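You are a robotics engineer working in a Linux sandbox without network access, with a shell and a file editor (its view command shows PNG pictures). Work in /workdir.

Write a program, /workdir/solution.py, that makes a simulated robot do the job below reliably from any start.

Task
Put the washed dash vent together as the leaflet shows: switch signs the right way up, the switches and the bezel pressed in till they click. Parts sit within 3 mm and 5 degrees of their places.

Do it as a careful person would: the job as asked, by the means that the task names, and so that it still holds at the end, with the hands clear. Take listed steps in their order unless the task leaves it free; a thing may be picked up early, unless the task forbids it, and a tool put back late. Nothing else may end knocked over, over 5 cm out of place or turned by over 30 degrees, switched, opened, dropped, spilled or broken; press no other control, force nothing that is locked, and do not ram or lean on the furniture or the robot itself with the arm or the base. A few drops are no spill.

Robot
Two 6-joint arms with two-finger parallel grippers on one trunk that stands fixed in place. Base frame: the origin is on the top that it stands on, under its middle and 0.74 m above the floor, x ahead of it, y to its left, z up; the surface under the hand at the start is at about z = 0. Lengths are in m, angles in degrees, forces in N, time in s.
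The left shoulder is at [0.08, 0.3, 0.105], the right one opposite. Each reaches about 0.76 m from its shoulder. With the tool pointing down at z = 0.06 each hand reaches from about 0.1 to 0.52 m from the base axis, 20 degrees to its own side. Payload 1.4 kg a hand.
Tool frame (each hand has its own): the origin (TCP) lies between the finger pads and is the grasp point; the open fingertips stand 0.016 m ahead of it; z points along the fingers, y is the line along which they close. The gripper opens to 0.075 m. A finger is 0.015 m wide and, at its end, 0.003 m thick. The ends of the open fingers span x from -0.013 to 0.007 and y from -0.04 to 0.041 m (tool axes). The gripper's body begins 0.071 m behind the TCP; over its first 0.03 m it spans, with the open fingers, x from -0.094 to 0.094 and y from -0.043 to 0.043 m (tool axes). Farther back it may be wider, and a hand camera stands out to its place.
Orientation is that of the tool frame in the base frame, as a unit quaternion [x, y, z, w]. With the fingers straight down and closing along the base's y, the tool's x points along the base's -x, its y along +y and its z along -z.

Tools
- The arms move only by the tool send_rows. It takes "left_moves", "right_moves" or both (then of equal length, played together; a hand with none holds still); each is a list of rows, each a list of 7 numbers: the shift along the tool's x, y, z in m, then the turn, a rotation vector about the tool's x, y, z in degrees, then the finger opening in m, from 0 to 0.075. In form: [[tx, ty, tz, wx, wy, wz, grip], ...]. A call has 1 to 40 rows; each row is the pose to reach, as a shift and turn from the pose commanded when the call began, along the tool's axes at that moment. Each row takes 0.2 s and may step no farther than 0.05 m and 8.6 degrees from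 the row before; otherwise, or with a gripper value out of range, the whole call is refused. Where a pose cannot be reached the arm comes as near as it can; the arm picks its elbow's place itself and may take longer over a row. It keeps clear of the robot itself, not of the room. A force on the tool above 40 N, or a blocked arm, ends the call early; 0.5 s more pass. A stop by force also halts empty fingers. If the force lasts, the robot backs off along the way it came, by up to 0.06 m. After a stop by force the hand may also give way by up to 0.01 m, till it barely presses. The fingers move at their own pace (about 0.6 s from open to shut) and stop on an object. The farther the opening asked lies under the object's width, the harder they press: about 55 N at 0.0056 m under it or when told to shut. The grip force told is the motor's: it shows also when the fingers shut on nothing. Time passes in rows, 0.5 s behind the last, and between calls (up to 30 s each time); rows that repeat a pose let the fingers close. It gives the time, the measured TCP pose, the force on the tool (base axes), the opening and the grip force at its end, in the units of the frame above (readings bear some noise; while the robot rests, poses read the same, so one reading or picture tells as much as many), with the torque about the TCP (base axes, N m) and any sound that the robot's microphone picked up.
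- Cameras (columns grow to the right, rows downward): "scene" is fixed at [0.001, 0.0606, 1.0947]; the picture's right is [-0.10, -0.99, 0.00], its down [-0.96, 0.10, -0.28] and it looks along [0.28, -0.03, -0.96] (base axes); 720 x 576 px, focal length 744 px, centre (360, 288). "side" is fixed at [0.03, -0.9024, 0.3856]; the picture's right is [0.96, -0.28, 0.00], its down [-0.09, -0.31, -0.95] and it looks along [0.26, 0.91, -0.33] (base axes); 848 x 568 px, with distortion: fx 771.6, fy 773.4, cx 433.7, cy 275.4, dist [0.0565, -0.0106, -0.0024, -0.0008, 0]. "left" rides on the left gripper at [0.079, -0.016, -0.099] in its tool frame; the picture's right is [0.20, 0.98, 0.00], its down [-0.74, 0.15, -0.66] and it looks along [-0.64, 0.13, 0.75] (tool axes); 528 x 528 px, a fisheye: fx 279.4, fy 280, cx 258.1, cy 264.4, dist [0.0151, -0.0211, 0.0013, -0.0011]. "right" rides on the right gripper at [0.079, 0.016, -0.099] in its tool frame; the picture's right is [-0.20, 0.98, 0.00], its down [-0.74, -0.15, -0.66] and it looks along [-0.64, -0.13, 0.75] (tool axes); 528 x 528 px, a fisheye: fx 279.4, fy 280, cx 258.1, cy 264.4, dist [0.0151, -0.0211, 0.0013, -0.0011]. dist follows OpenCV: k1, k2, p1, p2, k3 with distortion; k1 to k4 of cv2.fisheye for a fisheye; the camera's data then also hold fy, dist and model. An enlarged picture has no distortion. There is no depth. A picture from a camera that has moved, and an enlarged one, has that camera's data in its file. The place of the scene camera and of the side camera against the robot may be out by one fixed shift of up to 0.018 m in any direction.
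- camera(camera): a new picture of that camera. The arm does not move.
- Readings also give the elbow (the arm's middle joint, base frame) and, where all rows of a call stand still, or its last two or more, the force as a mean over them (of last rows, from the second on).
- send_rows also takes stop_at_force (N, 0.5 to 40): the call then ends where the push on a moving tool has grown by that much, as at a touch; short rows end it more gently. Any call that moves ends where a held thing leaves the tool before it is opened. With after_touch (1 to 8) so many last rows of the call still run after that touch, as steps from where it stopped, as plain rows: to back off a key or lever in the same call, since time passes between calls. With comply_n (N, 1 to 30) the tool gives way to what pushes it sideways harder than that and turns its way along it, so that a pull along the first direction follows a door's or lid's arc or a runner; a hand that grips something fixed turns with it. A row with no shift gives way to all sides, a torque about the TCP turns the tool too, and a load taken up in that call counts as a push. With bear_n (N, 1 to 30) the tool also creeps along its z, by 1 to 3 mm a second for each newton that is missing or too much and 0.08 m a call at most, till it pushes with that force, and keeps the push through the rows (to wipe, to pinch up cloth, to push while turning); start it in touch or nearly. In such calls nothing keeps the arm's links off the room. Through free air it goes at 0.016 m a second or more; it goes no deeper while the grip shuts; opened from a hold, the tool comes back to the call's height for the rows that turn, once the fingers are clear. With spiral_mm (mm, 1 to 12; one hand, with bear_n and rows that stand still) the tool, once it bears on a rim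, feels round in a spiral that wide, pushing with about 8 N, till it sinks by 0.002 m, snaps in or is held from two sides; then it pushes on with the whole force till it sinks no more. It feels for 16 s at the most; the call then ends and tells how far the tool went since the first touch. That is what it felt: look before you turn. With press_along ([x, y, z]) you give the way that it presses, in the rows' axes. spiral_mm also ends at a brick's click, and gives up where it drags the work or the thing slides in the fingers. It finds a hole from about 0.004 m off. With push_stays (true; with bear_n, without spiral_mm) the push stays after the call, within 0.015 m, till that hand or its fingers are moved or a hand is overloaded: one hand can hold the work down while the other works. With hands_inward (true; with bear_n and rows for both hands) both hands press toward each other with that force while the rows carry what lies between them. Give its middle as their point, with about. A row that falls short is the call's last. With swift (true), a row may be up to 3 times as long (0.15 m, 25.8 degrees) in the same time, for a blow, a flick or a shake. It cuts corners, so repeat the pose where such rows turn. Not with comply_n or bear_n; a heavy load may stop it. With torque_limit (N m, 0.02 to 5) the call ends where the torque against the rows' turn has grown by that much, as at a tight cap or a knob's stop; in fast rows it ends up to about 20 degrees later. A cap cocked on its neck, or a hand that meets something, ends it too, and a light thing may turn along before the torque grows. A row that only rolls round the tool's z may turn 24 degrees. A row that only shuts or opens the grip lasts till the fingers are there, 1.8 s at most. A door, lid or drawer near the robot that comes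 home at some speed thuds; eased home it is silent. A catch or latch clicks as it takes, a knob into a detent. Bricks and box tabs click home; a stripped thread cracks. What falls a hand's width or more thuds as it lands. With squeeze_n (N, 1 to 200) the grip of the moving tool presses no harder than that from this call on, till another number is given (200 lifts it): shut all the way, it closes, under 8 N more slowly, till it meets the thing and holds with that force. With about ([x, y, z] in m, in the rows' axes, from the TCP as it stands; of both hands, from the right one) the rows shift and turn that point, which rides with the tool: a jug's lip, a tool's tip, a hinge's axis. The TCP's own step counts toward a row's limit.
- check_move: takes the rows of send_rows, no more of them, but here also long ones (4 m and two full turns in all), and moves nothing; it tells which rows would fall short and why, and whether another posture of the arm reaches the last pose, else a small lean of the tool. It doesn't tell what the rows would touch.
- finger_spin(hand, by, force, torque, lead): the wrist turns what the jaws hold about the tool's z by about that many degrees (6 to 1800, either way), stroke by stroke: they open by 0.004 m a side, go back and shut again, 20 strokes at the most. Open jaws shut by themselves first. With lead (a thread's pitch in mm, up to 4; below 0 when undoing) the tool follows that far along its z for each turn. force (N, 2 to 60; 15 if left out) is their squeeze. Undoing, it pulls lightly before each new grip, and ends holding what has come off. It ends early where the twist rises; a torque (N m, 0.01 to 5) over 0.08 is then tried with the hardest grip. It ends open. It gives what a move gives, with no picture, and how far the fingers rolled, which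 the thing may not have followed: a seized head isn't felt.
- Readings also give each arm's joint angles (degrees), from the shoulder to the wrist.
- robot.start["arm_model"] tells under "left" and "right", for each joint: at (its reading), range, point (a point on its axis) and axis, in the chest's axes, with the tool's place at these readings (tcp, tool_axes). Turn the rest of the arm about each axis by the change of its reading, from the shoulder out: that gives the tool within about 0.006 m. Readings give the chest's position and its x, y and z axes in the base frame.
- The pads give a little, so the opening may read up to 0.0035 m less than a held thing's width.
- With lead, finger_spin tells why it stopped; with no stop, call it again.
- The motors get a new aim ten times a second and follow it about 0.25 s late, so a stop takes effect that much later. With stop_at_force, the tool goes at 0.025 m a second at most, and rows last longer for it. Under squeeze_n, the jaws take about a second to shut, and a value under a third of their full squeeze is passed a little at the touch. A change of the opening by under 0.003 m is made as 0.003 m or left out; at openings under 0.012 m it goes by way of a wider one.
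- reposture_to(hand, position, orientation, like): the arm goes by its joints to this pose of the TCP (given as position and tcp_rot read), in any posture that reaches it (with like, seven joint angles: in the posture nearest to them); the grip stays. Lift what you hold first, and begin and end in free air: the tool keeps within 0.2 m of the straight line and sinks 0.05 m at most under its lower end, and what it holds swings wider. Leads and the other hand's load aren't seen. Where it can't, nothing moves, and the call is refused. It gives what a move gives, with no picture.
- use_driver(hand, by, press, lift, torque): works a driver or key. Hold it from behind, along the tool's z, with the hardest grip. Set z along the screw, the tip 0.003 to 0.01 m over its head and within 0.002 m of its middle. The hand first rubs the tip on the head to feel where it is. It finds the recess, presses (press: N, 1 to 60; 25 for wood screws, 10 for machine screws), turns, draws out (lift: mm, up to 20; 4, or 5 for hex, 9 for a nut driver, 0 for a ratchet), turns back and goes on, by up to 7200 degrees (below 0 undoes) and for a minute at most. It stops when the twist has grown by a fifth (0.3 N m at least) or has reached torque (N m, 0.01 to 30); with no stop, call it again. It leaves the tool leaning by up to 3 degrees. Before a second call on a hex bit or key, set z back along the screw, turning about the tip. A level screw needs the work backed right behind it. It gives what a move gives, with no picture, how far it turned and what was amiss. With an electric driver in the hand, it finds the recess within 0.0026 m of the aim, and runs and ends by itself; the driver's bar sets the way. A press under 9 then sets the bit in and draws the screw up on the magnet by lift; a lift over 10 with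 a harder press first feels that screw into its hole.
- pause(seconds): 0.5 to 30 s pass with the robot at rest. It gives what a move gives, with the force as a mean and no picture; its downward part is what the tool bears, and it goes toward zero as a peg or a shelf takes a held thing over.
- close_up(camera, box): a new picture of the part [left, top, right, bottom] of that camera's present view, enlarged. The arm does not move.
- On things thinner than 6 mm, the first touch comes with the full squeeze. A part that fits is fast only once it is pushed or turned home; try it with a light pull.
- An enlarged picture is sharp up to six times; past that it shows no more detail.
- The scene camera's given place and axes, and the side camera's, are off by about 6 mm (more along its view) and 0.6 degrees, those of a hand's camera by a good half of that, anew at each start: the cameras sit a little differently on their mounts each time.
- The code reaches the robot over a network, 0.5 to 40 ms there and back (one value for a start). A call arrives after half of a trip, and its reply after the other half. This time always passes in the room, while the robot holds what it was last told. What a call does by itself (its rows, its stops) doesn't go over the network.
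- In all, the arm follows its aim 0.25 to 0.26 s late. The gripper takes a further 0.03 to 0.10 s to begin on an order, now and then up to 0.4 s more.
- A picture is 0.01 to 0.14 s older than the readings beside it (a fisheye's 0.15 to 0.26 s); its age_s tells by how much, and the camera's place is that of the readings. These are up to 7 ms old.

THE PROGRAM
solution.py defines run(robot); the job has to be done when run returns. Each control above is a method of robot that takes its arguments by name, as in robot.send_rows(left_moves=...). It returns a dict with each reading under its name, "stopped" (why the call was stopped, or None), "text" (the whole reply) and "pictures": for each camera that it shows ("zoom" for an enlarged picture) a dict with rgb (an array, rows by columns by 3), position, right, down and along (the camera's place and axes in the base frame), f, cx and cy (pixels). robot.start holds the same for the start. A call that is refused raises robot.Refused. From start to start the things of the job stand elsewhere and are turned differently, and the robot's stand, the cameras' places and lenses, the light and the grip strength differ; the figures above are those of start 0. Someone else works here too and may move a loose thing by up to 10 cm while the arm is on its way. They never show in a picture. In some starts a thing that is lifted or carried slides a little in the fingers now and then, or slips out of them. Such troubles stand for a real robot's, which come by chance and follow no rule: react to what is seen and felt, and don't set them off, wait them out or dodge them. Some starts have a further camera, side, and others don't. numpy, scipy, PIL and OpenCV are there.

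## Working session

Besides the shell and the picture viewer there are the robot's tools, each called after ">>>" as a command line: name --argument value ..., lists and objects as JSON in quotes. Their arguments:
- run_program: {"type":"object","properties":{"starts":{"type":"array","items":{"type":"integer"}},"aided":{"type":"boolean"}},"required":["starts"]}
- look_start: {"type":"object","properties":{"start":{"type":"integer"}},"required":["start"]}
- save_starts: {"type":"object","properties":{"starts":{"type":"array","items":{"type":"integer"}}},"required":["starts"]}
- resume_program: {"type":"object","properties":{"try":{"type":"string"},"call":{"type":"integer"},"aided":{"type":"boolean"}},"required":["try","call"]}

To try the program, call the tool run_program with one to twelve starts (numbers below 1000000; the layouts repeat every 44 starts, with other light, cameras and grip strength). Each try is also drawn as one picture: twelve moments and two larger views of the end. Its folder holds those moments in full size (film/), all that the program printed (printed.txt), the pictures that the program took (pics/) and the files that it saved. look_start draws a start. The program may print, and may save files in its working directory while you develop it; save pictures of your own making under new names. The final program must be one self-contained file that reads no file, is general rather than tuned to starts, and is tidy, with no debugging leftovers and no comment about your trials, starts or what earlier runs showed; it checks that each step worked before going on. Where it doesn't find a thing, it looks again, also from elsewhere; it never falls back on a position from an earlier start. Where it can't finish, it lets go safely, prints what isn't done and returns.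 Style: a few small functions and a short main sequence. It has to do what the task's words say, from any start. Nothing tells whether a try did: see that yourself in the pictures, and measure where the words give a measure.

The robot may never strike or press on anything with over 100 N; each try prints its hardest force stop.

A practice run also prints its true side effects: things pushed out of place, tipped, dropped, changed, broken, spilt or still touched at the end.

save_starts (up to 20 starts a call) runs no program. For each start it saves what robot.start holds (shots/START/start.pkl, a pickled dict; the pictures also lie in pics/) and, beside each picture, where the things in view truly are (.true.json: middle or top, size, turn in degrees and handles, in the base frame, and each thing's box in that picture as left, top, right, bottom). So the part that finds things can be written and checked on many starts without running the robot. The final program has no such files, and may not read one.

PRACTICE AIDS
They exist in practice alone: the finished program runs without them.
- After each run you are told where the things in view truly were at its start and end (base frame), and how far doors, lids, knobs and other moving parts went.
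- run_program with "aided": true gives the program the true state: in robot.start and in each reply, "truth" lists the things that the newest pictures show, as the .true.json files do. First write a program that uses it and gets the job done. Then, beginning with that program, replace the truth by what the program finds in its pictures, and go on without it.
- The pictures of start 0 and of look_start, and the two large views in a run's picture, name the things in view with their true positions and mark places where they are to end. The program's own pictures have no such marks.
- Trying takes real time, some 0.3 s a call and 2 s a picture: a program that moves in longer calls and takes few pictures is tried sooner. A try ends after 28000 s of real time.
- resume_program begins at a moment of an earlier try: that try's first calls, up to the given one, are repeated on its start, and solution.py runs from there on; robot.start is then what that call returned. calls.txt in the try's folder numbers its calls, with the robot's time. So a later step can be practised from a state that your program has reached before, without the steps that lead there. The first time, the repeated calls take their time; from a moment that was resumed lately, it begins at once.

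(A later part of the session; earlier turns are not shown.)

View /workdir/runs/001_start0/pics/001_zoom.png

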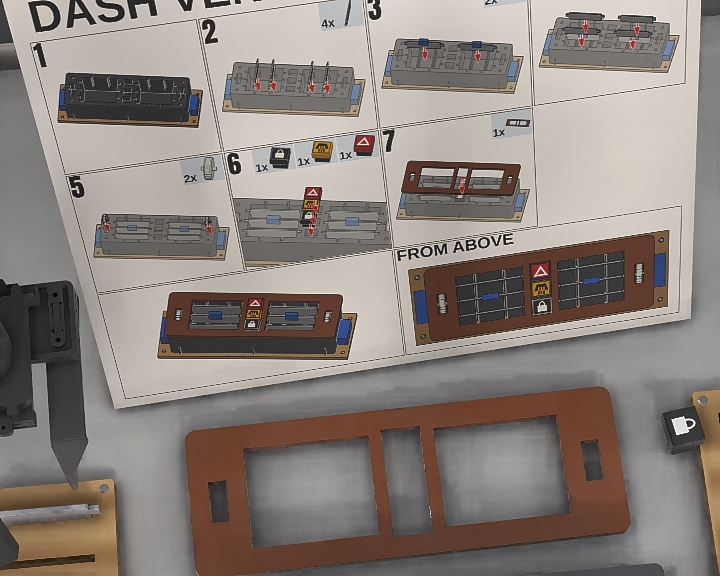

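View /workdir/runs/001_start0/pics/002_zoom.png

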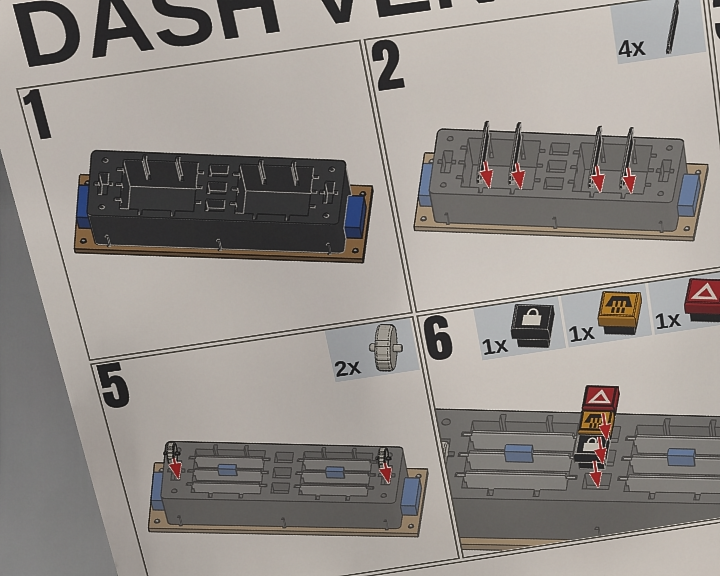

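View /workdir/runs/001_start0/pics/005_zoom.png

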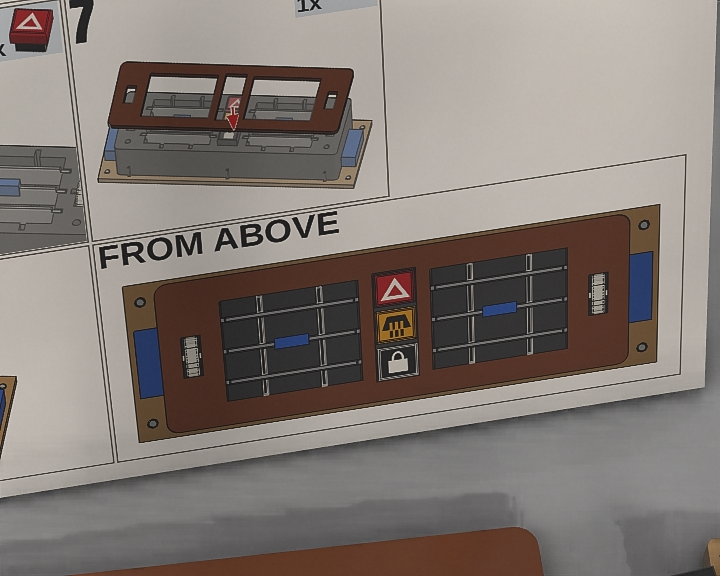

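View /workdir/runs/001_start0/pics/003_zoom.png

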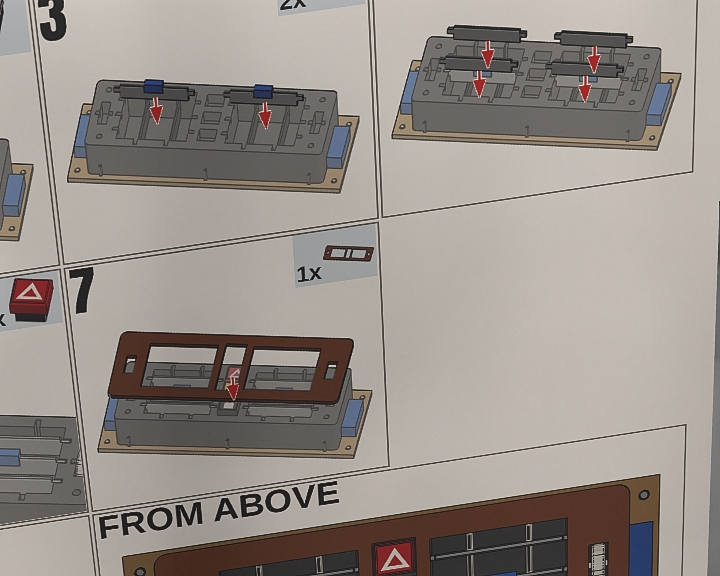

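View /workdir/runs/001_start0/pics/006_zoom.png

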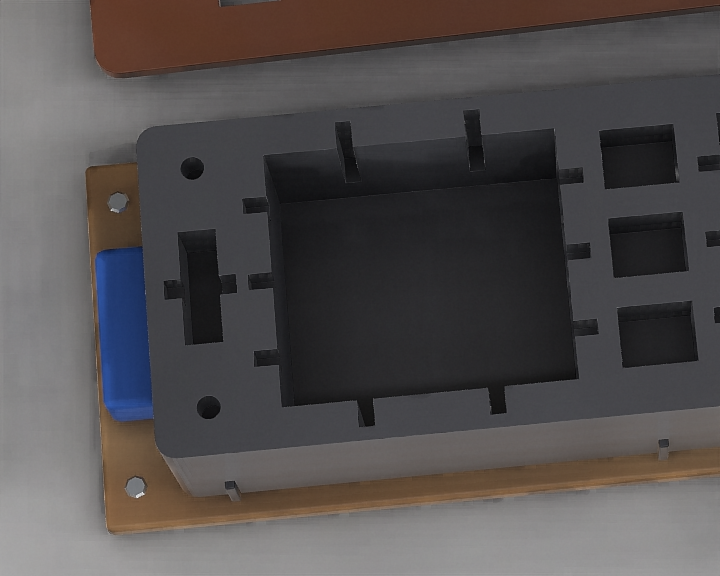

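View /workdir/runs/001_start0/pics/007_zoom.png

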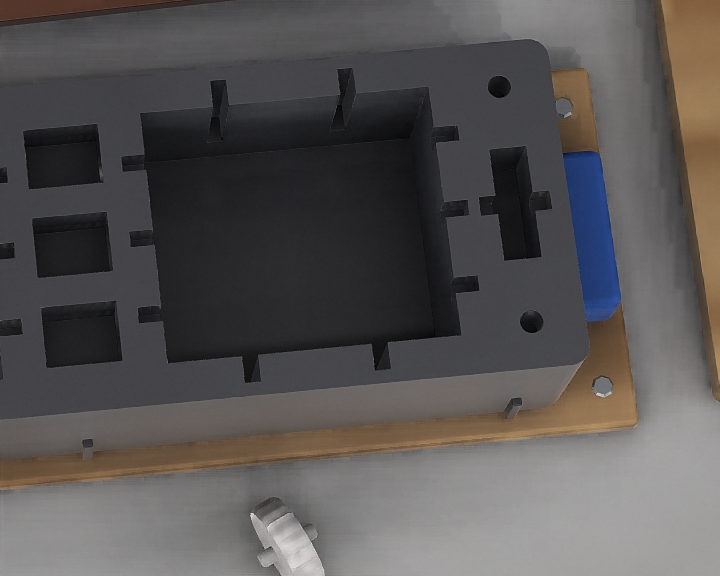

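View /workdir/runs/001_start0/film.png

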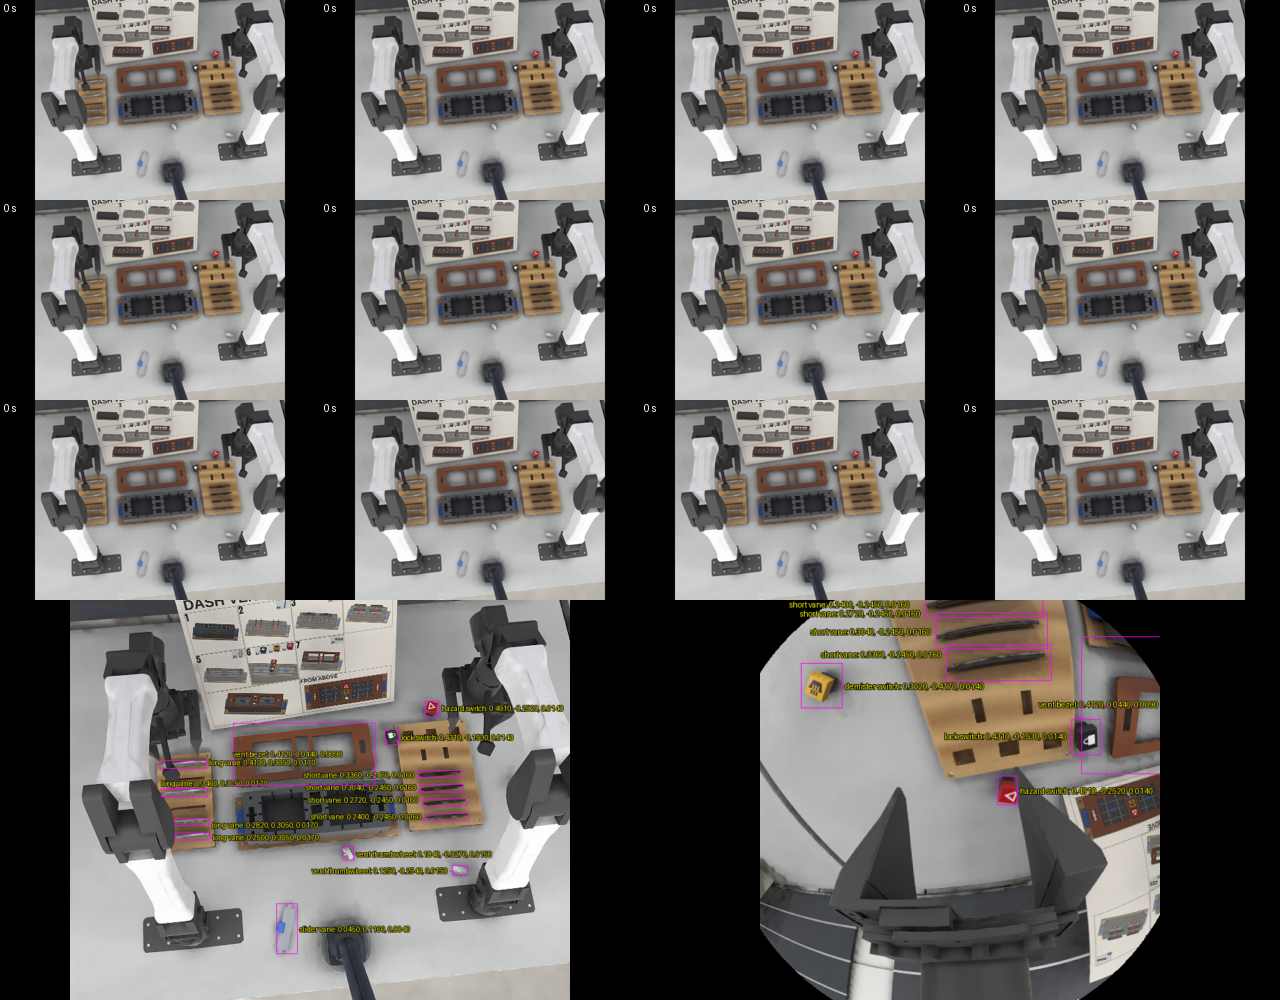

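```bash
cd /workdir; cat > mont.py <<'EOF'
import sys, cv2, numpy as np
def mont(files, out, cols, scale=1.0, labels=None):
    ims=[cv2.imread(f) if isinstance(f,str) else f for f in files]
    ims=[cv2.resize(i,None,fx=scale,fy=scale,interpolation=cv2.INTER_AREA if scale<1 else cv2.INTER_CUBIC) for i in ims]
    h=max(i.shape[0] for i in ims); w=max(i.shape[1] for i in ims)
    rows=(len(ims)+cols-1)//cols
    M=np.zeros((rows*h,cols*w,3),np.uint8)
    for k,i in enumerate(ims):
        r,c=divmod(k,cols)
        M[r*h:r*h+i.shape[0],c*w:c*w+i.shape[1]]=i
        lab=labels[k] if labels else (files[k][-24:] if isinstance(files[k],str) else str(k))
        cv2.putText(M,lab,(c*w+3,r*h+14),cv2.FONT_HERSHEY_SIMPLEX,0.45,(0,255,255),1)
    cv2.imwrite(out,M)
if __name__=='__main__':
    mont(sys.argv[4:],sys.argv[1],int(sys.argv[2]),float(sys.argv[3]))
EOF
mkdir -p v; python3 mont.py v/a.png 3 0.75 shots/{1,2,3,4,5,6,7,8,9}/pics/000_scene.png
python3 - <<'EOF'
import pickle,json,glob
for s in range(20):
    st=pickle.load(open(f'/workdir/shots/{s}/start.pkl','rb'))
    print('START',s,list(st['pictures']), st['left_position'], st['right_position'], st['pictures']['scene']['position'], st['pictures']['scene']['f'], st['chest position'])
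    seen={}
    for f in glob.glob(f'/workdir/shots/{s}/pics/*.true.json'):
        for t in json.load(open(f))['things']:
            seen[(t['name'],tuple(t['centre']))]=t
    print('   ', '; '.join(f"{k[0].replace(' switch','').replace('vent ','').replace(' vane','')} {t['centre'][0]:.3f},{t['centre'][1]:.3f},{t['centre'][2]:.3f} y{t['yaw']:.0f} t{t['tilt']}" for k,t in sorted(seen.items())))
EOF
```

```text
START 0 ['scene', 'right', 'left', 'side'] [0.3964, 0.2954, 0.1212] [0.3969, -0.2963, 0.125] [1.0000e-03 6.0600e-02 1.0947e+00] 744.5 [0.0001, -0.0001, 0.105]
    demister 0.302,-0.417,0.014 y41 t0; hazard 0.491,-0.252,0.014 y159 t0; lock 0.431,-0.153,0.014 y-171 t0; long 0.250,0.305,0.017 y-90 t0; long 0.282,0.305,0.017 y-90 t0; long 0.346,0.305,0.017 y-90 t0; long 0.410,0.305,0.017 y-90 t0; short 0.240,-0.245,0.016 y-90 t0; short 0.272,-0.245,0.016 y-90 t0; short 0.304,-0.245,0.016 y-90 t0; short 0.336,-0.245,0.016 y-90 t0; slider 0.045,0.116,0.004 y163 t83; slider 0.512,0.361,0.004 y-80 t83; bezel 0.412,0.044,0.009 y-89 t0; thumbwheel 0.125,-0.254,0.015 y-21 t0; thumbwheel 0.184,-0.027,0.015 y-65 t0
START 1 ['scene', 'right', 'left', 'side'] [0.397, 0.2959, 0.121] [0.3968, -0.2956, 0.1242] [0.0415 0.0396 1.0725] 721.9 [0.0, 0.0, 0.1049]
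    demister 0.422,-0.345,0.014 y-143 t0; hazard 0.530,-0.247,0.014 y131 t0; lock 0.520,-0.138,0.014 y-95 t0; long 0.250,0.305,0.017 y-90 t0; long 0.282,0.305,0.017 y-90 t0; long 0.346,0.305,0.017 y-90 t0; long 0.410,0.305,0.017 y-90 t0; short 0.240,-0.245,0.016 y-90 t0; short 0.272,-0.245,0.016 y-90 t0; short 0.304,-0.245,0.016 y-90 t0; short 0.336,-0.245,0.016 y-90 t0; slider 0.484,0.371,0.004 y-5 t83; slider 0.494,0.300,0.004 y34 t83; bezel 0.446,0.055,0.009 y-83 t0; thumbwheel 0.424,-0.417,0.015 y134 t0; thumbwheel 0.553,-0.334,0.015 y-55 t0
START 2 ['scene', 'right', 'left', 'side'] [0.3973, 0.2954, 0.1222] [0.3964, -0.2957, 0.124] [ 0.3232 -0.3491  1.4598] 791.3 [0.0, -0.0, 0.105]
    demister 0.549,-0.448,0.014 y-73 t0; hazard 0.385,-0.395,0.016 y-90 t0; lock 0.547,-0.358,0.014 y25 t0; long 0.200,0.155,0.017 y-90 t0; long 0.232,0.155,0.017 y-90 t0; long 0.296,0.155,0.017 y-90 t0; long 0.360,0.155,0.017 y-90 t0; short 0.190,-0.395,0.016 y-90 t0; short 0.222,-0.395,0.016 y-90 t0; short 0.254,-0.395,0.016 y-90 t0; short 0.286,-0.395,0.016 y-90 t0; slider 0.416,0.101,0.004 y49 t83; slider 0.447,0.211,0.004 y-20 t83; bezel 0.370,-0.120,0.009 y-90 t0; thumbwheel 0.441,-0.308,0.015 y-135 t0; thumbwheel 0.483,-0.192,0.015 y-2 t0
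START 3 ['scene', 'right', 'left', 'side'] [0.3991, 0.2951, 0.1289] [0.3945, -0.2952, 0.1254] [ 0.2524 -0.506   1.4218] 751.2 [0.0002, -0.0001, 0.105]
    demister 0.499,-0.523,0.014 y144 t0; hazard 0.435,-0.395,0.016 y-90 t0; lock 0.400,-0.302,0.014 y159 t0; long 0.250,0.155,0.017 y-90 t0; long 0.282,0.155,0.017 y-90 t0; long 0.346,0.155,0.017 y-90 t0; long 0.410,0.155,0.017 y-90 t0; short 0.240,-0.395,0.016 y-90 t0; short 0.272,-0.395,0.016 y-90 t0; short 0.304,-0.395,0.016 y-90 t0; short 0.336,-0.395,0.016 y-90 t0; slider 0.117,-0.011,0.004 y-40 t83; slider 0.509,0.214,0.004 y-24 t83; bezel 0.415,-0.096,0.009 y-95 t0; thumbwheel 0.137,-0.412,0.015 y-15 t0; thumbwheel 0.507,-0.433,0.015 y148 t0
START 4 ['scene', 'right', 'left', 'side'] [0.3945, 0.2958, 0.1258] [0.3969, -0.2954, 0.1281] [ 0.0486 -0.0318  1.1339] 638.2 [-0.0001, 0.0002, 0.1049]
    demister 0.435,-0.297,0.016 y-90 t0; hazard 0.601,-0.209,0.014 y-20 t0; lock 0.511,-0.127,0.014 y-178 t0; long 0.250,0.305,0.017 y-90 t0; long 0.282,0.305,0.017 y-90 t0; long 0.346,0.305,0.017 y-90 t0; long 0.410,0.305,0.017 y-90 t0; short 0.240,-0.245,0.016 y-90 t0; short 0.272,-0.245,0.016 y-90 t0; short 0.304,-0.245,0.016 y-90 t0; short 0.336,-0.245,0.016 y-90 t0; slider 0.067,0.131,0.004 y-96 t83; slider 0.339,0.446,0.004 y-140 t83; bezel 0.424,0.054,0.009 y-88 t0; thumbwheel 0.122,-0.196,0.015 y-155 t0; thumbwheel 0.502,-0.224,0.015 y176 t0
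START 5 ['scene', 'right', 'left', 'side'] [0.397, 0.2957, 0.121] [0.3973, -0.2961, 0.1245] [-0.0058  0.1466  1.0853] 526.6 [0.0001, -0.0, 0.1049]
    demister 0.513,-0.289,0.014 y-115 t0; hazard 0.547,-0.220,0.014 y-17 t0; lock 0.484,-0.179,0.014 y-126 t0; long 0.250,0.305,0.017 y-90 t0; long 0.282,0.305,0.017 y-90 t0; long 0.346,0.305,0.017 y-90 t0; long 0.410,0.305,0.017 y-90 t0; short 0.240,-0.245,0.016 y-90 t0; short 0.272,-0.245,0.016 y-90 t0; short 0.304,-0.245,0.016 y-90 t0; short 0.336,-0.245,0.016 y-90 t0; slider 0.138,0.202,0.004 y-110 t83; slider 0.214,0.396,0.004 y174 t83; bezel 0.421,0.018,0.009 y-97 t0; thumbwheel 0.337,-0.362,0.015 y63 t0; thumbwheel 0.598,-0.304,0.015 y5 t0
START 6 ['scene', 'right', 'left', 'side'] [0.3973, 0.2957, 0.1091] [0.1611, -0.5417, 0.124] [ 0.4091 -0.0671  1.1271] 598.3 [0.0, 0.0, 0.1051]
    demister 0.517,-0.524,0.014 y111 t0; hazard 0.554,-0.400,0.014 y22 t0; lock 0.550,-0.339,0.014 y-14 t0; long 0.250,0.105,0.017 y-90 t0; long 0.282,0.105,0.017 y-90 t0; long 0.346,0.105,0.017 y-90 t0; long 0.410,0.105,0.017 y-90 t0; short 0.240,-0.445,0.016 y-90 t0; short 0.272,-0.445,0.016 y-90 t0; short 0.304,-0.445,0.016 y-90 t0; short 0.336,-0.445,0.016 y-90 t0; slider 0.147,0.024,0.004 y116 t83; slider 0.314,0.105,0.020 y-90 t0; bezel 0.388,-0.138,0.009 y85 t0; thumbwheel 0.097,-0.461,0.015 y128 t0; thumbwheel 0.212,-0.556,0.015 y164 t0
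START 7 ['scene', 'right', 'left', 'side'] [0.3964, 0.2954, 0.1214] [0.3969, -0.2957, 0.1241] [-0.0932 -0.0517  1.0819] 632.0 [-0.0, -0.0001, 0.1049]
    demister 0.631,-0.243,0.014 y142 t0; hazard 0.555,-0.274,0.014 y19 t0; lock 0.478,-0.236,0.014 y-119 t0; long 0.250,0.305,0.017 y-90 t0; long 0.282,0.305,0.017 y-90 t0; long 0.346,0.305,0.017 y-90 t0; long 0.410,0.305,0.017 y-90 t0; short 0.240,-0.245,0.016 y-90 t0; short 0.272,-0.245,0.016 y-90 t0; short 0.304,-0.245,0.016 y-90 t0; short 0.336,-0.245,0.016 y-90 t0; slider 0.084,0.168,0.004 y156 t83; slider 0.484,0.267,0.004 y-101 t83; bezel 0.434,0.012,0.009 y-94 t0; thumbwheel 0.175,-0.117,0.015 y154 t101; thumbwheel 0.208,-0.210,0.015 y-15 t0
START 8 ['scene', 'right', 'left', 'side'] [0.3963, 0.2955, 0.1212] [0.3969, -0.2952, 0.1244] [0.3031 0.0155 1.1542] 620.7 [-0.0001, 0.0, 0.105]
    demister 0.569,-0.291,0.014 y89 t0; hazard 0.495,-0.157,0.014 y-62 t0; lock 0.369,-0.152,0.014 y82 t0; long 0.250,0.305,0.017 y-90 t0; long 0.282,0.305,0.017 y-90 t0; long 0.346,0.305,0.017 y-90 t0; long 0.410,0.305,0.017 y-90 t0; short 0.240,-0.245,0.016 y-90 t0; short 0.272,-0.245,0.016 y-90 t0; short 0.304,-0.245,0.016 y-90 t0; short 0.336,-0.245,0.016 y-90 t0; slider 0.147,0.183,0.004 y-150 t83; slider 0.449,0.405,0.004 y121 t83; bezel 0.408,0.080,0.009 y-88 t0; thumbwheel 0.215,-0.154,0.011 y-87 t62; thumbwheel 0.478,-0.279,0.015 y-68 t0
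START 9 ['scene', 'right', 'left', 'side'] [0.3967, 0.2953, 0.1253] [0.3962, -0.2954, 0.1248] [ 0.0998 -0.0119  1.0308] 626.9 [0.0001, -0.0001, 0.1049]
    demister 0.477,-0.271,0.014 y-148 t0; hazard 0.435,-0.245,0.016 y-90 t0; lock 0.535,-0.233,0.014 y115 t0; long 0.250,0.305,0.017 y-90 t0; long 0.282,0.305,0.017 y-90 t0; long 0.346,0.305,0.017 y-90 t0; long 0.410,0.305,0.017 y-90 t0; short 0.240,-0.245,0.016 y-90 t0; short 0.272,-0.245,0.016 y-90 t0; short 0.304,-0.245,0.016 y-90 t0; short 0.336,-0.245,0.016 y-90 t0; slider 0.369,0.196,0.004 y-30 t83; slider 0.378,0.305,0.020 y-90 t0; bezel 0.446,-0.012,0.009 y-94 t0; thumbwheel 0.078,-0.052,0.015 y-19 t0; thumbwheel 0.143,0.102,0.015 y-7 t0
START 10 ['scene', 'right', 'left', 'side'] [0.3969, 0.2959, 0.1211] [0.3968, -0.2959, 0.1241] [0.0471 0.0713 1.0904] 556.3 [-0.0001, 0.0001, 0.1049]
    demister 0.240,-0.366,0.014 y-56 t0; hazard 0.435,-0.245,0.016 y-90 t0; lock 0.308,-0.152,0.014 y-18 t0; long 0.250,0.305,0.017 y-90 t0; long 0.282,0.305,0.017 y-90 t0; long 0.346,0.305,0.017 y-90 t0; long 0.410,0.305,0.017 y-90 t0; short 0.240,-0.245,0.016 y-90 t0; short 0.272,-0.245,0.016 y-90 t0; short 0.304,-0.245,0.016 y-90 t0; short 0.336,-0.245,0.016 y-90 t0; slider 0.097,0.100,0.004 y108 t83; slider 0.518,0.302,0.004 y-49 t83; bezel 0.463,0.070,0.009 y-92 t0; thumbwheel 0.071,-0.121,0.015 y63 t0; thumbwheel 0.121,-0.172,0.015 y-50 t0
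START 11 ['scene', 'right', 'left', 'side'] [0.3967, 0.2959, 0.1208] [0.3984, -0.2956, 0.1242] [ 0.0938 -0.1708  1.095 ] 615.4 [0.0003, 0.0001, 0.1051]
    demister 0.435,-0.297,0.016 y-90 t0; hazard 0.512,-0.175,0.014 y67 t0; lock 0.426,-0.130,0.014 y119 t0; long 0.250,0.305,0.017 y-90 t0; long 0.282,0.305,0.017 y-90 t0; long 0.346,0.305,0.017 y-90 t0; long 0.410,0.305,0.017 y-90 t0; short 0.240,-0.245,0.016 y-90 t0; short 0.272,-0.245,0.016 y-90 t0; short 0.304,-0.245,0.016 y-90 t0; short 0.336,-0.245,0.016 y-90 t0; slider 0.363,0.439,0.004 y76 t83; slider 0.378,0.305,0.020 y-90 t0; bezel 0.428,0.068,0.009 y-78 t0; thumbwheel 0.569,-0.320,0.015 y-71 t0; thumbwheel 0.585,-0.249,0.015 y40 t0
START 12 ['scene', 'right', 'left', 'side'] [0.398, 0.2954, 0.1115] [0.3978, -0.296, 0.1273] [ 0.1151 -0.1577  1.0404] 612.5 [0.0, -0.0, 0.1049]
    demister 0.427,-0.242,0.014 y-74 t0; hazard 0.503,-0.117,0.014 y2 t0; lock 0.420,-0.033,0.014 y-48 t0; long 0.250,0.405,0.017 y-90 t0; long 0.282,0.405,0.017 y-90 t0; long 0.346,0.405,0.017 y-90 t0; long 0.410,0.405,0.017 y-90 t0; short 0.240,-0.145,0.016 y-90 t0; short 0.272,-0.145,0.016 y-90 t0; short 0.304,-0.145,0.016 y-90 t0; short 0.336,-0.145,0.016 y-90 t0; slider 0.140,0.459,0.004 y63 t83; slider 0.526,0.221,0.004 y89 t83; bezel 0.438,0.163,0.009 y-83 t0; thumbwheel 0.203,0.053,0.015 y161 t11; thumbwheel 0.340,0.027,0.015 y0 t0
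START 13 ['scene', 'right', 'left', 'side'] [0.3965, 0.2953, 0.1207] [0.3967, -0.2956, 0.1241] [0.3472 0.4399 1.3726] 791.3 [0.0001, -0.0001, 0.1051]
    demister 0.555,-0.305,0.014 y-94 t0; hazard 0.435,-0.245,0.016 y-90 t0; lock 0.508,-0.248,0.014 y-57 t0; long 0.250,0.305,0.017 y-90 t0; long 0.282,0.305,0.017 y-90 t0; long 0.346,0.305,0.017 y-90 t0; long 0.410,0.305,0.017 y-90 t0; short 0.240,-0.245,0.016 y-90 t0; short 0.272,-0.245,0.016 y-90 t0; short 0.304,-0.245,0.016 y-90 t0; short 0.336,-0.245,0.016 y-90 t0; slider 0.080,0.082,0.004 y-77 t83; slider 0.549,0.326,0.004 y118 t83; bezel 0.449,0.066,0.009 y-103 t0; thumbwheel 0.197,-0.196,0.015 y152 t0; thumbwheel 0.267,-0.393,0.015 y-14 t146
START 14 ['scene', 'right', 'left', 'side'] [0.3977, 0.2955, 0.1159] [0.3961, -0.2954, 0.1241] [0.0897 0.1051 1.0813] 589.9 [-0.0001, 0.0, 0.105]
    demister 0.547,-0.401,0.014 y-164 t0; hazard 0.435,-0.345,0.016 y-90 t0; lock 0.489,-0.293,0.011 y-110 t76; long 0.250,0.205,0.017 y-90 t0; long 0.282,0.205,0.017 y-90 t0; long 0.346,0.205,0.017 y-90 t0; long 0.410,0.205,0.017 y-90 t0; short 0.240,-0.345,0.016 y-90 t0; short 0.272,-0.345,0.016 y-90 t0; short 0.304,-0.345,0.016 y-90 t0; short 0.336,-0.345,0.016 y-90 t0; slider 0.147,0.141,0.004 y-67 t83; slider 0.490,0.221,0.004 y-83 t83; bezel 0.425,-0.052,0.009 y94 t0; thumbwheel 0.196,-0.156,0.015 y138 t0; thumbwheel 0.320,-0.462,0.015 y-41 t0
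START 15 ['scene', 'right', 'left', 'side'] [0.3974, 0.295, 0.1214] [0.3977, -0.2957, 0.1244] [ 0.0721 -0.1603  1.0894] 639.0 [0.0001, -0.0001, 0.1051]
    demister 0.449,-0.399,0.014 y164 t0; hazard 0.479,-0.214,0.014 y160 t0; lock 0.435,-0.193,0.016 y-90 t0; long 0.250,0.305,0.017 y-90 t0; long 0.282,0.305,0.017 y-90 t0; long 0.346,0.305,0.017 y-90 t0; long 0.410,0.305,0.017 y-90 t0; short 0.240,-0.245,0.016 y-90 t0; short 0.272,-0.245,0.016 y-90 t0; short 0.304,-0.245,0.016 y-90 t0; short 0.336,-0.245,0.016 y-90 t0; slider 0.157,-0.051,0.004 y-37 t83; slider 0.307,0.401,0.004 y146 t83; bezel 0.429,0.055,0.009 y-89 t0; thumbwheel 0.057,-0.121,0.015 y-22 t0; thumbwheel 0.329,-0.150,0.015 y-24 t0
START 16 ['scene', 'right', 'left', 'side'] [0.3981, 0.2955, 0.121] [0.3976, -0.2958, 0.124] [0.2744 0.0697 1.0966] 576.0 [0.0001, 0.0, 0.105]
    demister 0.488,-0.422,0.014 y109 t0; hazard 0.465,-0.317,0.014 y164 t0; lock 0.385,-0.293,0.016 y-90 t0; long 0.200,0.205,0.017 y-90 t0; long 0.232,0.205,0.017 y-90 t0; long 0.296,0.205,0.017 y-90 t0; long 0.360,0.205,0.017 y-90 t0; short 0.190,-0.345,0.016 y-90 t0; short 0.222,-0.345,0.016 y-90 t0; short 0.254,-0.345,0.016 y-90 t0; short 0.286,-0.345,0.016 y-90 t0; slider 0.146,0.185,0.017 y51 t1; slider 0.446,0.093,0.004 y172 t83; bezel 0.411,-0.103,0.009 y-83 t0; thumbwheel 0.102,-0.067,0.015 y-88 t0; thumbwheel 0.251,-0.251,0.018 y-163 t10
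START 17 ['scene', 'right', 'left', 'side'] [0.3931, 0.2955, 0.1204] [0.1798, -0.5322, 0.1236] [ 0.1143 -0.2335  1.0765] 580.1 [0.0, 0.0001, 0.105]
    demister 0.589,-0.433,0.014 y94 t0; hazard 0.521,-0.402,0.014 y38 t0; lock 0.569,-0.333,0.014 y21 t0; long 0.250,0.155,0.017 y-90 t0; long 0.282,0.155,0.017 y-90 t0; long 0.346,0.155,0.017 y-90 t0; long 0.410,0.155,0.017 y-90 t0; short 0.240,-0.395,0.016 y-90 t0; short 0.272,-0.395,0.016 y-90 t0; short 0.304,-0.395,0.016 y-90 t0; short 0.336,-0.395,0.016 y-90 t0; slider 0.105,0.024,0.004 y-100 t83; slider 0.502,0.125,0.004 y75 t83; bezel 0.430,-0.135,0.009 y-85 t0; thumbwheel 0.086,-0.122,0.015 y11 t0; thumbwheel 0.180,-0.217,0.015 y-157 t0
START 18 ['scene', 'right', 'left', 'side'] [0.3964, 0.2959, 0.1208] [0.3971, -0.2956, 0.1241] [0.0188 0.0261 1.0545] 785.2 [0.0, -0.0001, 0.105]
    demister 0.578,-0.292,0.014 y-13 t0; hazard 0.435,-0.245,0.016 y-90 t0; lock 0.577,-0.225,0.014 y111 t0; long 0.250,0.305,0.017 y-90 t0; long 0.282,0.305,0.017 y-90 t0; long 0.346,0.305,0.017 y-90 t0; long 0.410,0.305,0.017 y-90 t0; short 0.240,-0.245,0.016 y-90 t0; short 0.272,-0.245,0.016 y-90 t0; short 0.304,-0.245,0.016 y-90 t0; short 0.336,-0.245,0.016 y-90 t0; slider 0.274,0.220,0.004 y3 t83; slider 0.451,0.280,0.004 y89 t83; bezel 0.430,0.015,0.009 y-82 t0; thumbwheel 0.120,-0.091,0.015 y-71 t0; thumbwheel 0.526,-0.220,0.015 y-73 t0
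START 19 ['scene', 'right', 'left', 'side'] [0.3971, 0.2958, 0.1211] [0.3978, -0.2958, 0.124] [-0.2268 -0.0945  1.3673] 791.3 [0.0001, -0.0, 0.105]
    demister 0.540,-0.275,0.014 y176 t0; hazard 0.565,-0.216,0.014 y-154 t0; lock 0.513,-0.193,0.014 y-145 t0; long 0.250,0.305,0.017 y-90 t0; long 0.282,0.305,0.017 y-90 t0; long 0.346,0.305,0.017 y-90 t0; long 0.410,0.305,0.017 y-90 t0; short 0.240,-0.245,0.016 y-90 t0; short 0.272,-0.245,0.016 y-90 t0; short 0.304,-0.245,0.016 y-90 t0; short 0.336,-0.245,0.016 y-90 t0; slider 0.068,0.134,0.004 y74 t83; slider 0.396,0.217,0.004 y0 t83; bezel 0.428,0.024,0.009 y-95 t0; thumbwheel 0.286,-0.373,0.015 y-5 t0; thumbwheel 0.385,-0.220,0.019 y-90 t0
```

View /workdir/v/a.png

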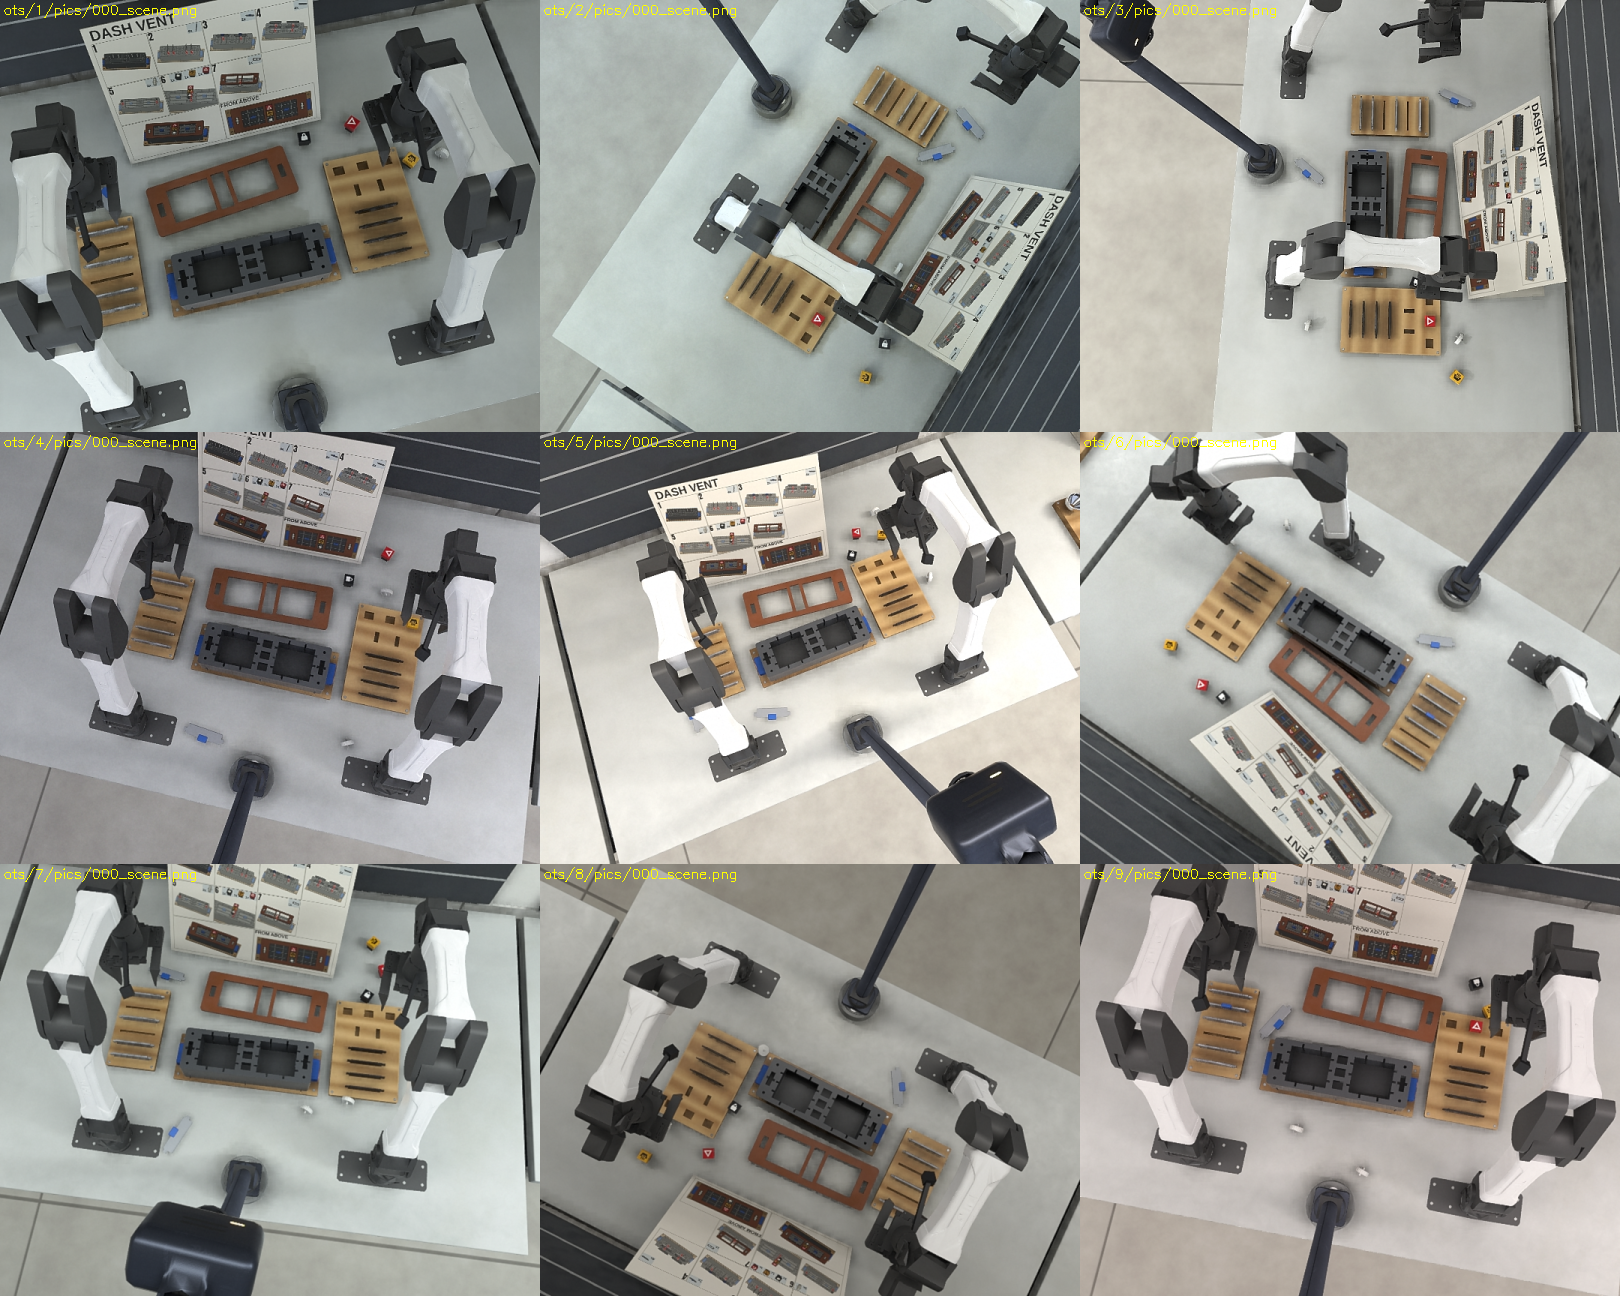

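```bash
cd /workdir; cat > solution.py <<'EOF'
import pickle, time, os
import numpy as np
from scipy.spatial.transform import Rotation as Rot
def down(yaw):
    return Rot.from_euler('z',yaw,degrees=True).as_matrix()@np.diag([-1.,1,-1])
class Arm:
    def __init__(s,robot,side):
        s.r=robot; s.side=side; s.read(robot.start); s.cp=s.p.copy(); s.cR=s.R.copy(); s.g=0.075
    def read(s,d):
        s.p=np.array(d[s.side+'_position']); s.R=Rot.from_quat(d[s.side+'_tcp_rot']).as_matrix(); s.q=d[s.side+'_joint angles']; s.f=d[s.side+'_ft_force']
    def go(s,p,R,g=None,step=0.03,hold=1,**kw):
        g=s.g if g is None else g
        dp=s.cR.T@(np.array(p)-s.cp); w=Rot.from_matrix(s.cR.T@R).as_rotvec(degrees=True)
        n=int(max(1,np.ceil(np.linalg.norm(dp)/step),np.ceil(np.linalg.norm(w)/8)))
        rows=[[*(dp*k/n),*(w*k/n),g] for k in range(1,n+1)]
        rows+=[rows[-1]]*hold
        t=time.time()
        d=s.r.send_rows(**{s.side+'_moves':[[float(x) for x in r] for r in rows]},**kw)
        s.cp=np.array(p,float); s.cR=R; s.g=g; s.read(d)
        print(s.side,'go',np.round(p,4),'err mm',np.round((s.p-s.cp)*1000,1),'rot',np.round(Rot.from_matrix(s.R@s.cR.T).as_rotvec(degrees=True),2),'q',s.q,'f',s.f,d['stopped'],'clock',d['clock'],'wall %.2f'%(time.time()-t),list(d['pictures']))
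        return d
def run(robot):
    print(os.getcwd(), os.listdir('.'), [m for m in dir(robot) if not m.startswith('_')])
    R=Arm(robot,'right'); L=Arm(robot,'left')
    d=R.go([0.29,-0.1,0.16],down(45))
    print(d['text']); print(d.keys())
    d=R.go([0.29,-0.04,0.12],down(60))
    t=time.time(); d=robot.camera(camera='right'); print(time.time()-t); print(d['text'])
    t=time.time(); d=robot.close_up(camera='right',box=[132,60,396,324]); print(time.time()-t); print(d['text'], {k:v for k,v in d['pictures']['zoom'].items() if k!='rgb'})
    t=time.time(); d=robot.close_up(camera='right',box=[64,0,464,400]); print(time.time()-t); print(d['text'], {k:v for k,v in d['pictures']['zoom'].items() if k!='rgb'})
    d=R.go([0.29,-0.04,0.12],down(60),g=0.004,hold=4)
    d=robot.close_up(camera='right',box=[132,100,396,364]); print(d['text'], {k:v for k,v in d['pictures']['zoom'].items() if k!='rgb'})
    p=np.array([0.29,-0.04,0.12])
    for ax in range(3):
        for s in [1]*8+[-1]*10:
            p[ax]+=s*0.001
            R.go(p,down(60))
    print(robot.check_move(right_moves=[[0,0,0,0,0,170,0.01]])['text'])
    print(robot.pause(seconds=1)['text'])
EOF
```

```text
(no output)
```

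>>> run_program --starts '[0]'

```text
start 0: the program ran to its end; ended at 58 s after 63 calls; force stops 0; side effects: none; picture: runs/003_start0/film.png
truly, at the start (base frame, m): short vane middle [0.24, -0.245, 0.016], turned -90.0 degrees; short vane middle [0.272, -0.245, 0.016], turned -90.0 degrees; short vane middle [0.304, -0.245, 0.016], turned -90.0 degrees; short vane middle [0.336, -0.245, 0.016], turned -90.0 degrees; long vane middle [0.25, 0.305, 0.017], turned -90.0 degrees; long vane middle [0.282, 0.305, 0.017], turned -90.0 degrees; long vane middle [0.346, 0.305, 0.017], turned -90.0 degrees; long vane middle [0.41, 0.305, 0.017], turned -90.0 degrees; slider vane middle [0.045, 0.116, 0.004], turned 163.0 degrees; slider vane middle [0.512, 0.361, 0.004], turned -80.0 degrees; vent thumbwheel middle [0.184, -0.027, 0.015], turned -65.0 degrees; vent thumbwheel middle [0.125, -0.254, 0.015], turned -21.0 degrees; hazard switch middle [0.491, -0.252, 0.014], turned 159.0 degrees; demister switch middle [0.302, -0.417, 0.014], turned 41.0 degrees; lock switch middle [0.431, -0.153, 0.014], turned -171.0 degrees; vent bezel middle [0.412, 0.044, 0.009], turned -89.0 degrees
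truly, at the end (base frame, m): short vane middle [0.24, -0.245, 0.016], turned -90.0 degrees; short vane middle [0.272, -0.245, 0.016], turned -90.0 degrees; short vane middle [0.304, -0.245, 0.016], turned -90.0 degrees; short vane middle [0.336, -0.245, 0.016], turned -90.0 degrees; long vane middle [0.25, 0.305, 0.017], turned -90.0 degrees; long vane middle [0.282, 0.305, 0.017], turned -90.0 degrees; long vane middle [0.346, 0.305, 0.017], turned -90.0 degrees; long vane middle [0.41, 0.305, 0.017], turned -90.0 degrees; slider vane middle [0.045, 0.116, 0.004], turned 163.0 degrees; slider vane middle [0.512, 0.361, 0.004], turned -80.0 degrees; vent thumbwheel middle [0.184, -0.027, 0.015], turned -65.0 degrees; vent thumbwheel middle [0.125, -0.254, 0.015], turned -21.0 degrees; hazard switch middle [0.491, -0.252, 0.014], turned 159.0 degrees; demister switch middle [0.302, -0.417, 0.014], turned 41.0 degrees; lock switch middle [0.431, -0.153, 0.014], turned -171.0 degrees; vent bezel middle [0.412, 0.044, 0.009], turned -89.0 degrees
 0.41 []
right go [ 0.288 -0.042  0.126] err mm [-1.   0.9 -3.8] rot [-0.5   0.64 -0.16] q [49.9, 26.9, 0.0, 72.0, 81.8, 89.8, -9.9] f [-0.6, -0.3, -0.6] None clock 49.2 wall 0.40 []
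right go [ 0.288 -0.042  0.125] err mm [-0.8  1.1 -3. ] rot [-0.34  0.6  -0.16] q [49.9, 26.9, 0.0, 72.0, 81.7, 89.8, -9.9] f [1.8, 2.3, 0.4] None clock 50.1 wall 0.40 []
right go [ 0.288 -0.042  0.124] err mm [-0.9  1.1 -1.9] rot [-0.34  0.6  -0.16] q [49.9, 26.9, 0.0, 72.0, 81.8, 89.8, -9.9] f [0.6, 0.9, -0.8] None clock 51.0 wall 0.40 []
right go [ 0.288 -0.042  0.123] err mm [-0.8  1.3 -1.2] rot [-0.34  0.6  -0.16] q [49.9, 26.9, 0.0, 72.1, 81.6, 89.8, -9.9] f [2.0, 2.0, 1.6] None clock 52.0 wall 0.54 []
right go [ 0.288 -0.042  0.122] err mm [-1.3  0.8 -2. ] rot [-0.5   0.64 -0.25] q [50.0, 26.8, 0.0, 72.6, 81.4, 89.8, -9.9] f [2.0, 2.5, 1.8] None clock 52.9 wall 0.41 []
right go [ 0.288 -0.042  0.121] err mm [-1.8  0.8 -2.5] rot [-0.66  0.68 -0.1 ] q [50.0, 26.8, 0.0, 72.9, 81.2, 89.8, -9.9] f [2.1, 2.7, 0.7] None clock 53.9 wall 0.40 []
right go [ 0.288 -0.042  0.12 ] err mm [-2.3 -0.3 -3.2] rot [-0.66  0.68 -0.25] q [50.0, 26.6, 0.0, 73.6, 80.7, 89.8, -9.9] f [1.8, 3.2, 1.1] None clock 54.8 wall 0.42 []
right go [ 0.288 -0.042  0.119] err mm [-2.  -0.3 -2.6] rot [-0.66  0.68 -0.25] q [49.9, 26.6, 0.0, 73.7, 80.6, 89.8, -9.9] f [2.6, 3.2, 1.4] None clock 55.8 wall 0.40 []
right go [ 0.288 -0.042  0.118] err mm [-1.6 -0.5 -1.6] rot [-0.66  0.68 -0.25] q [49.9, 26.6, 0.0, 73.7, 80.6, 89.8, -9.9] f [1.8, 1.9, 1.2] None clock 56.7 wall 0.40 []
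right hand would fall short: row 1 (row 1: joint 6 at its end (1 is at the shoulder); short by 0.001 m and 34.0 degrees; no clear posture reaches the last pose from here)
clock: 58.3
left_position: [0.3965, 0.2953, 0.1212]
left_tcp_rot: [0.0, 1.0, -0.004, -0.003]
left_ft_force: [1.4, -0.1, 0.8]
left_mean force: [-0.12, -0.27, 0.06]
left_moment: [0.05, 0.0, -0.01]
left_opening: 0.075
left_finger_force: 0.0
left_joint angles: [0.5, 24.8, 0.0, 75.2, 80.4, 89.6, 0.5]
left_elbow: [0.1911, 0.299, 0.345]
right_position: [0.2864, -0.0426, 0.1164]
right_tcp_rot: [-0.498, 0.867, -0.002, -0.008]
right_ft_force: [1.3, 1.9, 1.0]
right_mean force: [1.37, 2.06, 0.51]
right_moment: [-0.02, 0.03, -0.01]
right_opening: 0.0039
right_finger_force: 0.0
right_joint angles: [49.9, 26.6, 0.0, 73.7, 80.6, 89.8, -9.9]
right_elbow: [0.1488, -0.1938, 0.3408]
chest position: [0.0001, -0.0001, 0.105]
chest axes: [[1.0, 0.0, 0.0], [0.0, 1.0, 0.0], [0.0, 0.0, 1.0]]
```

```bash
cd /workdir; cat runs/002_start0/printed.txt | cut -c1-260; ls runs/002_start0/pics
```

```text
cat: runs/002_start0/printed.txt: No such file or directory
ls: cannot access 'runs/002_start0/pics': No such file or directory
```

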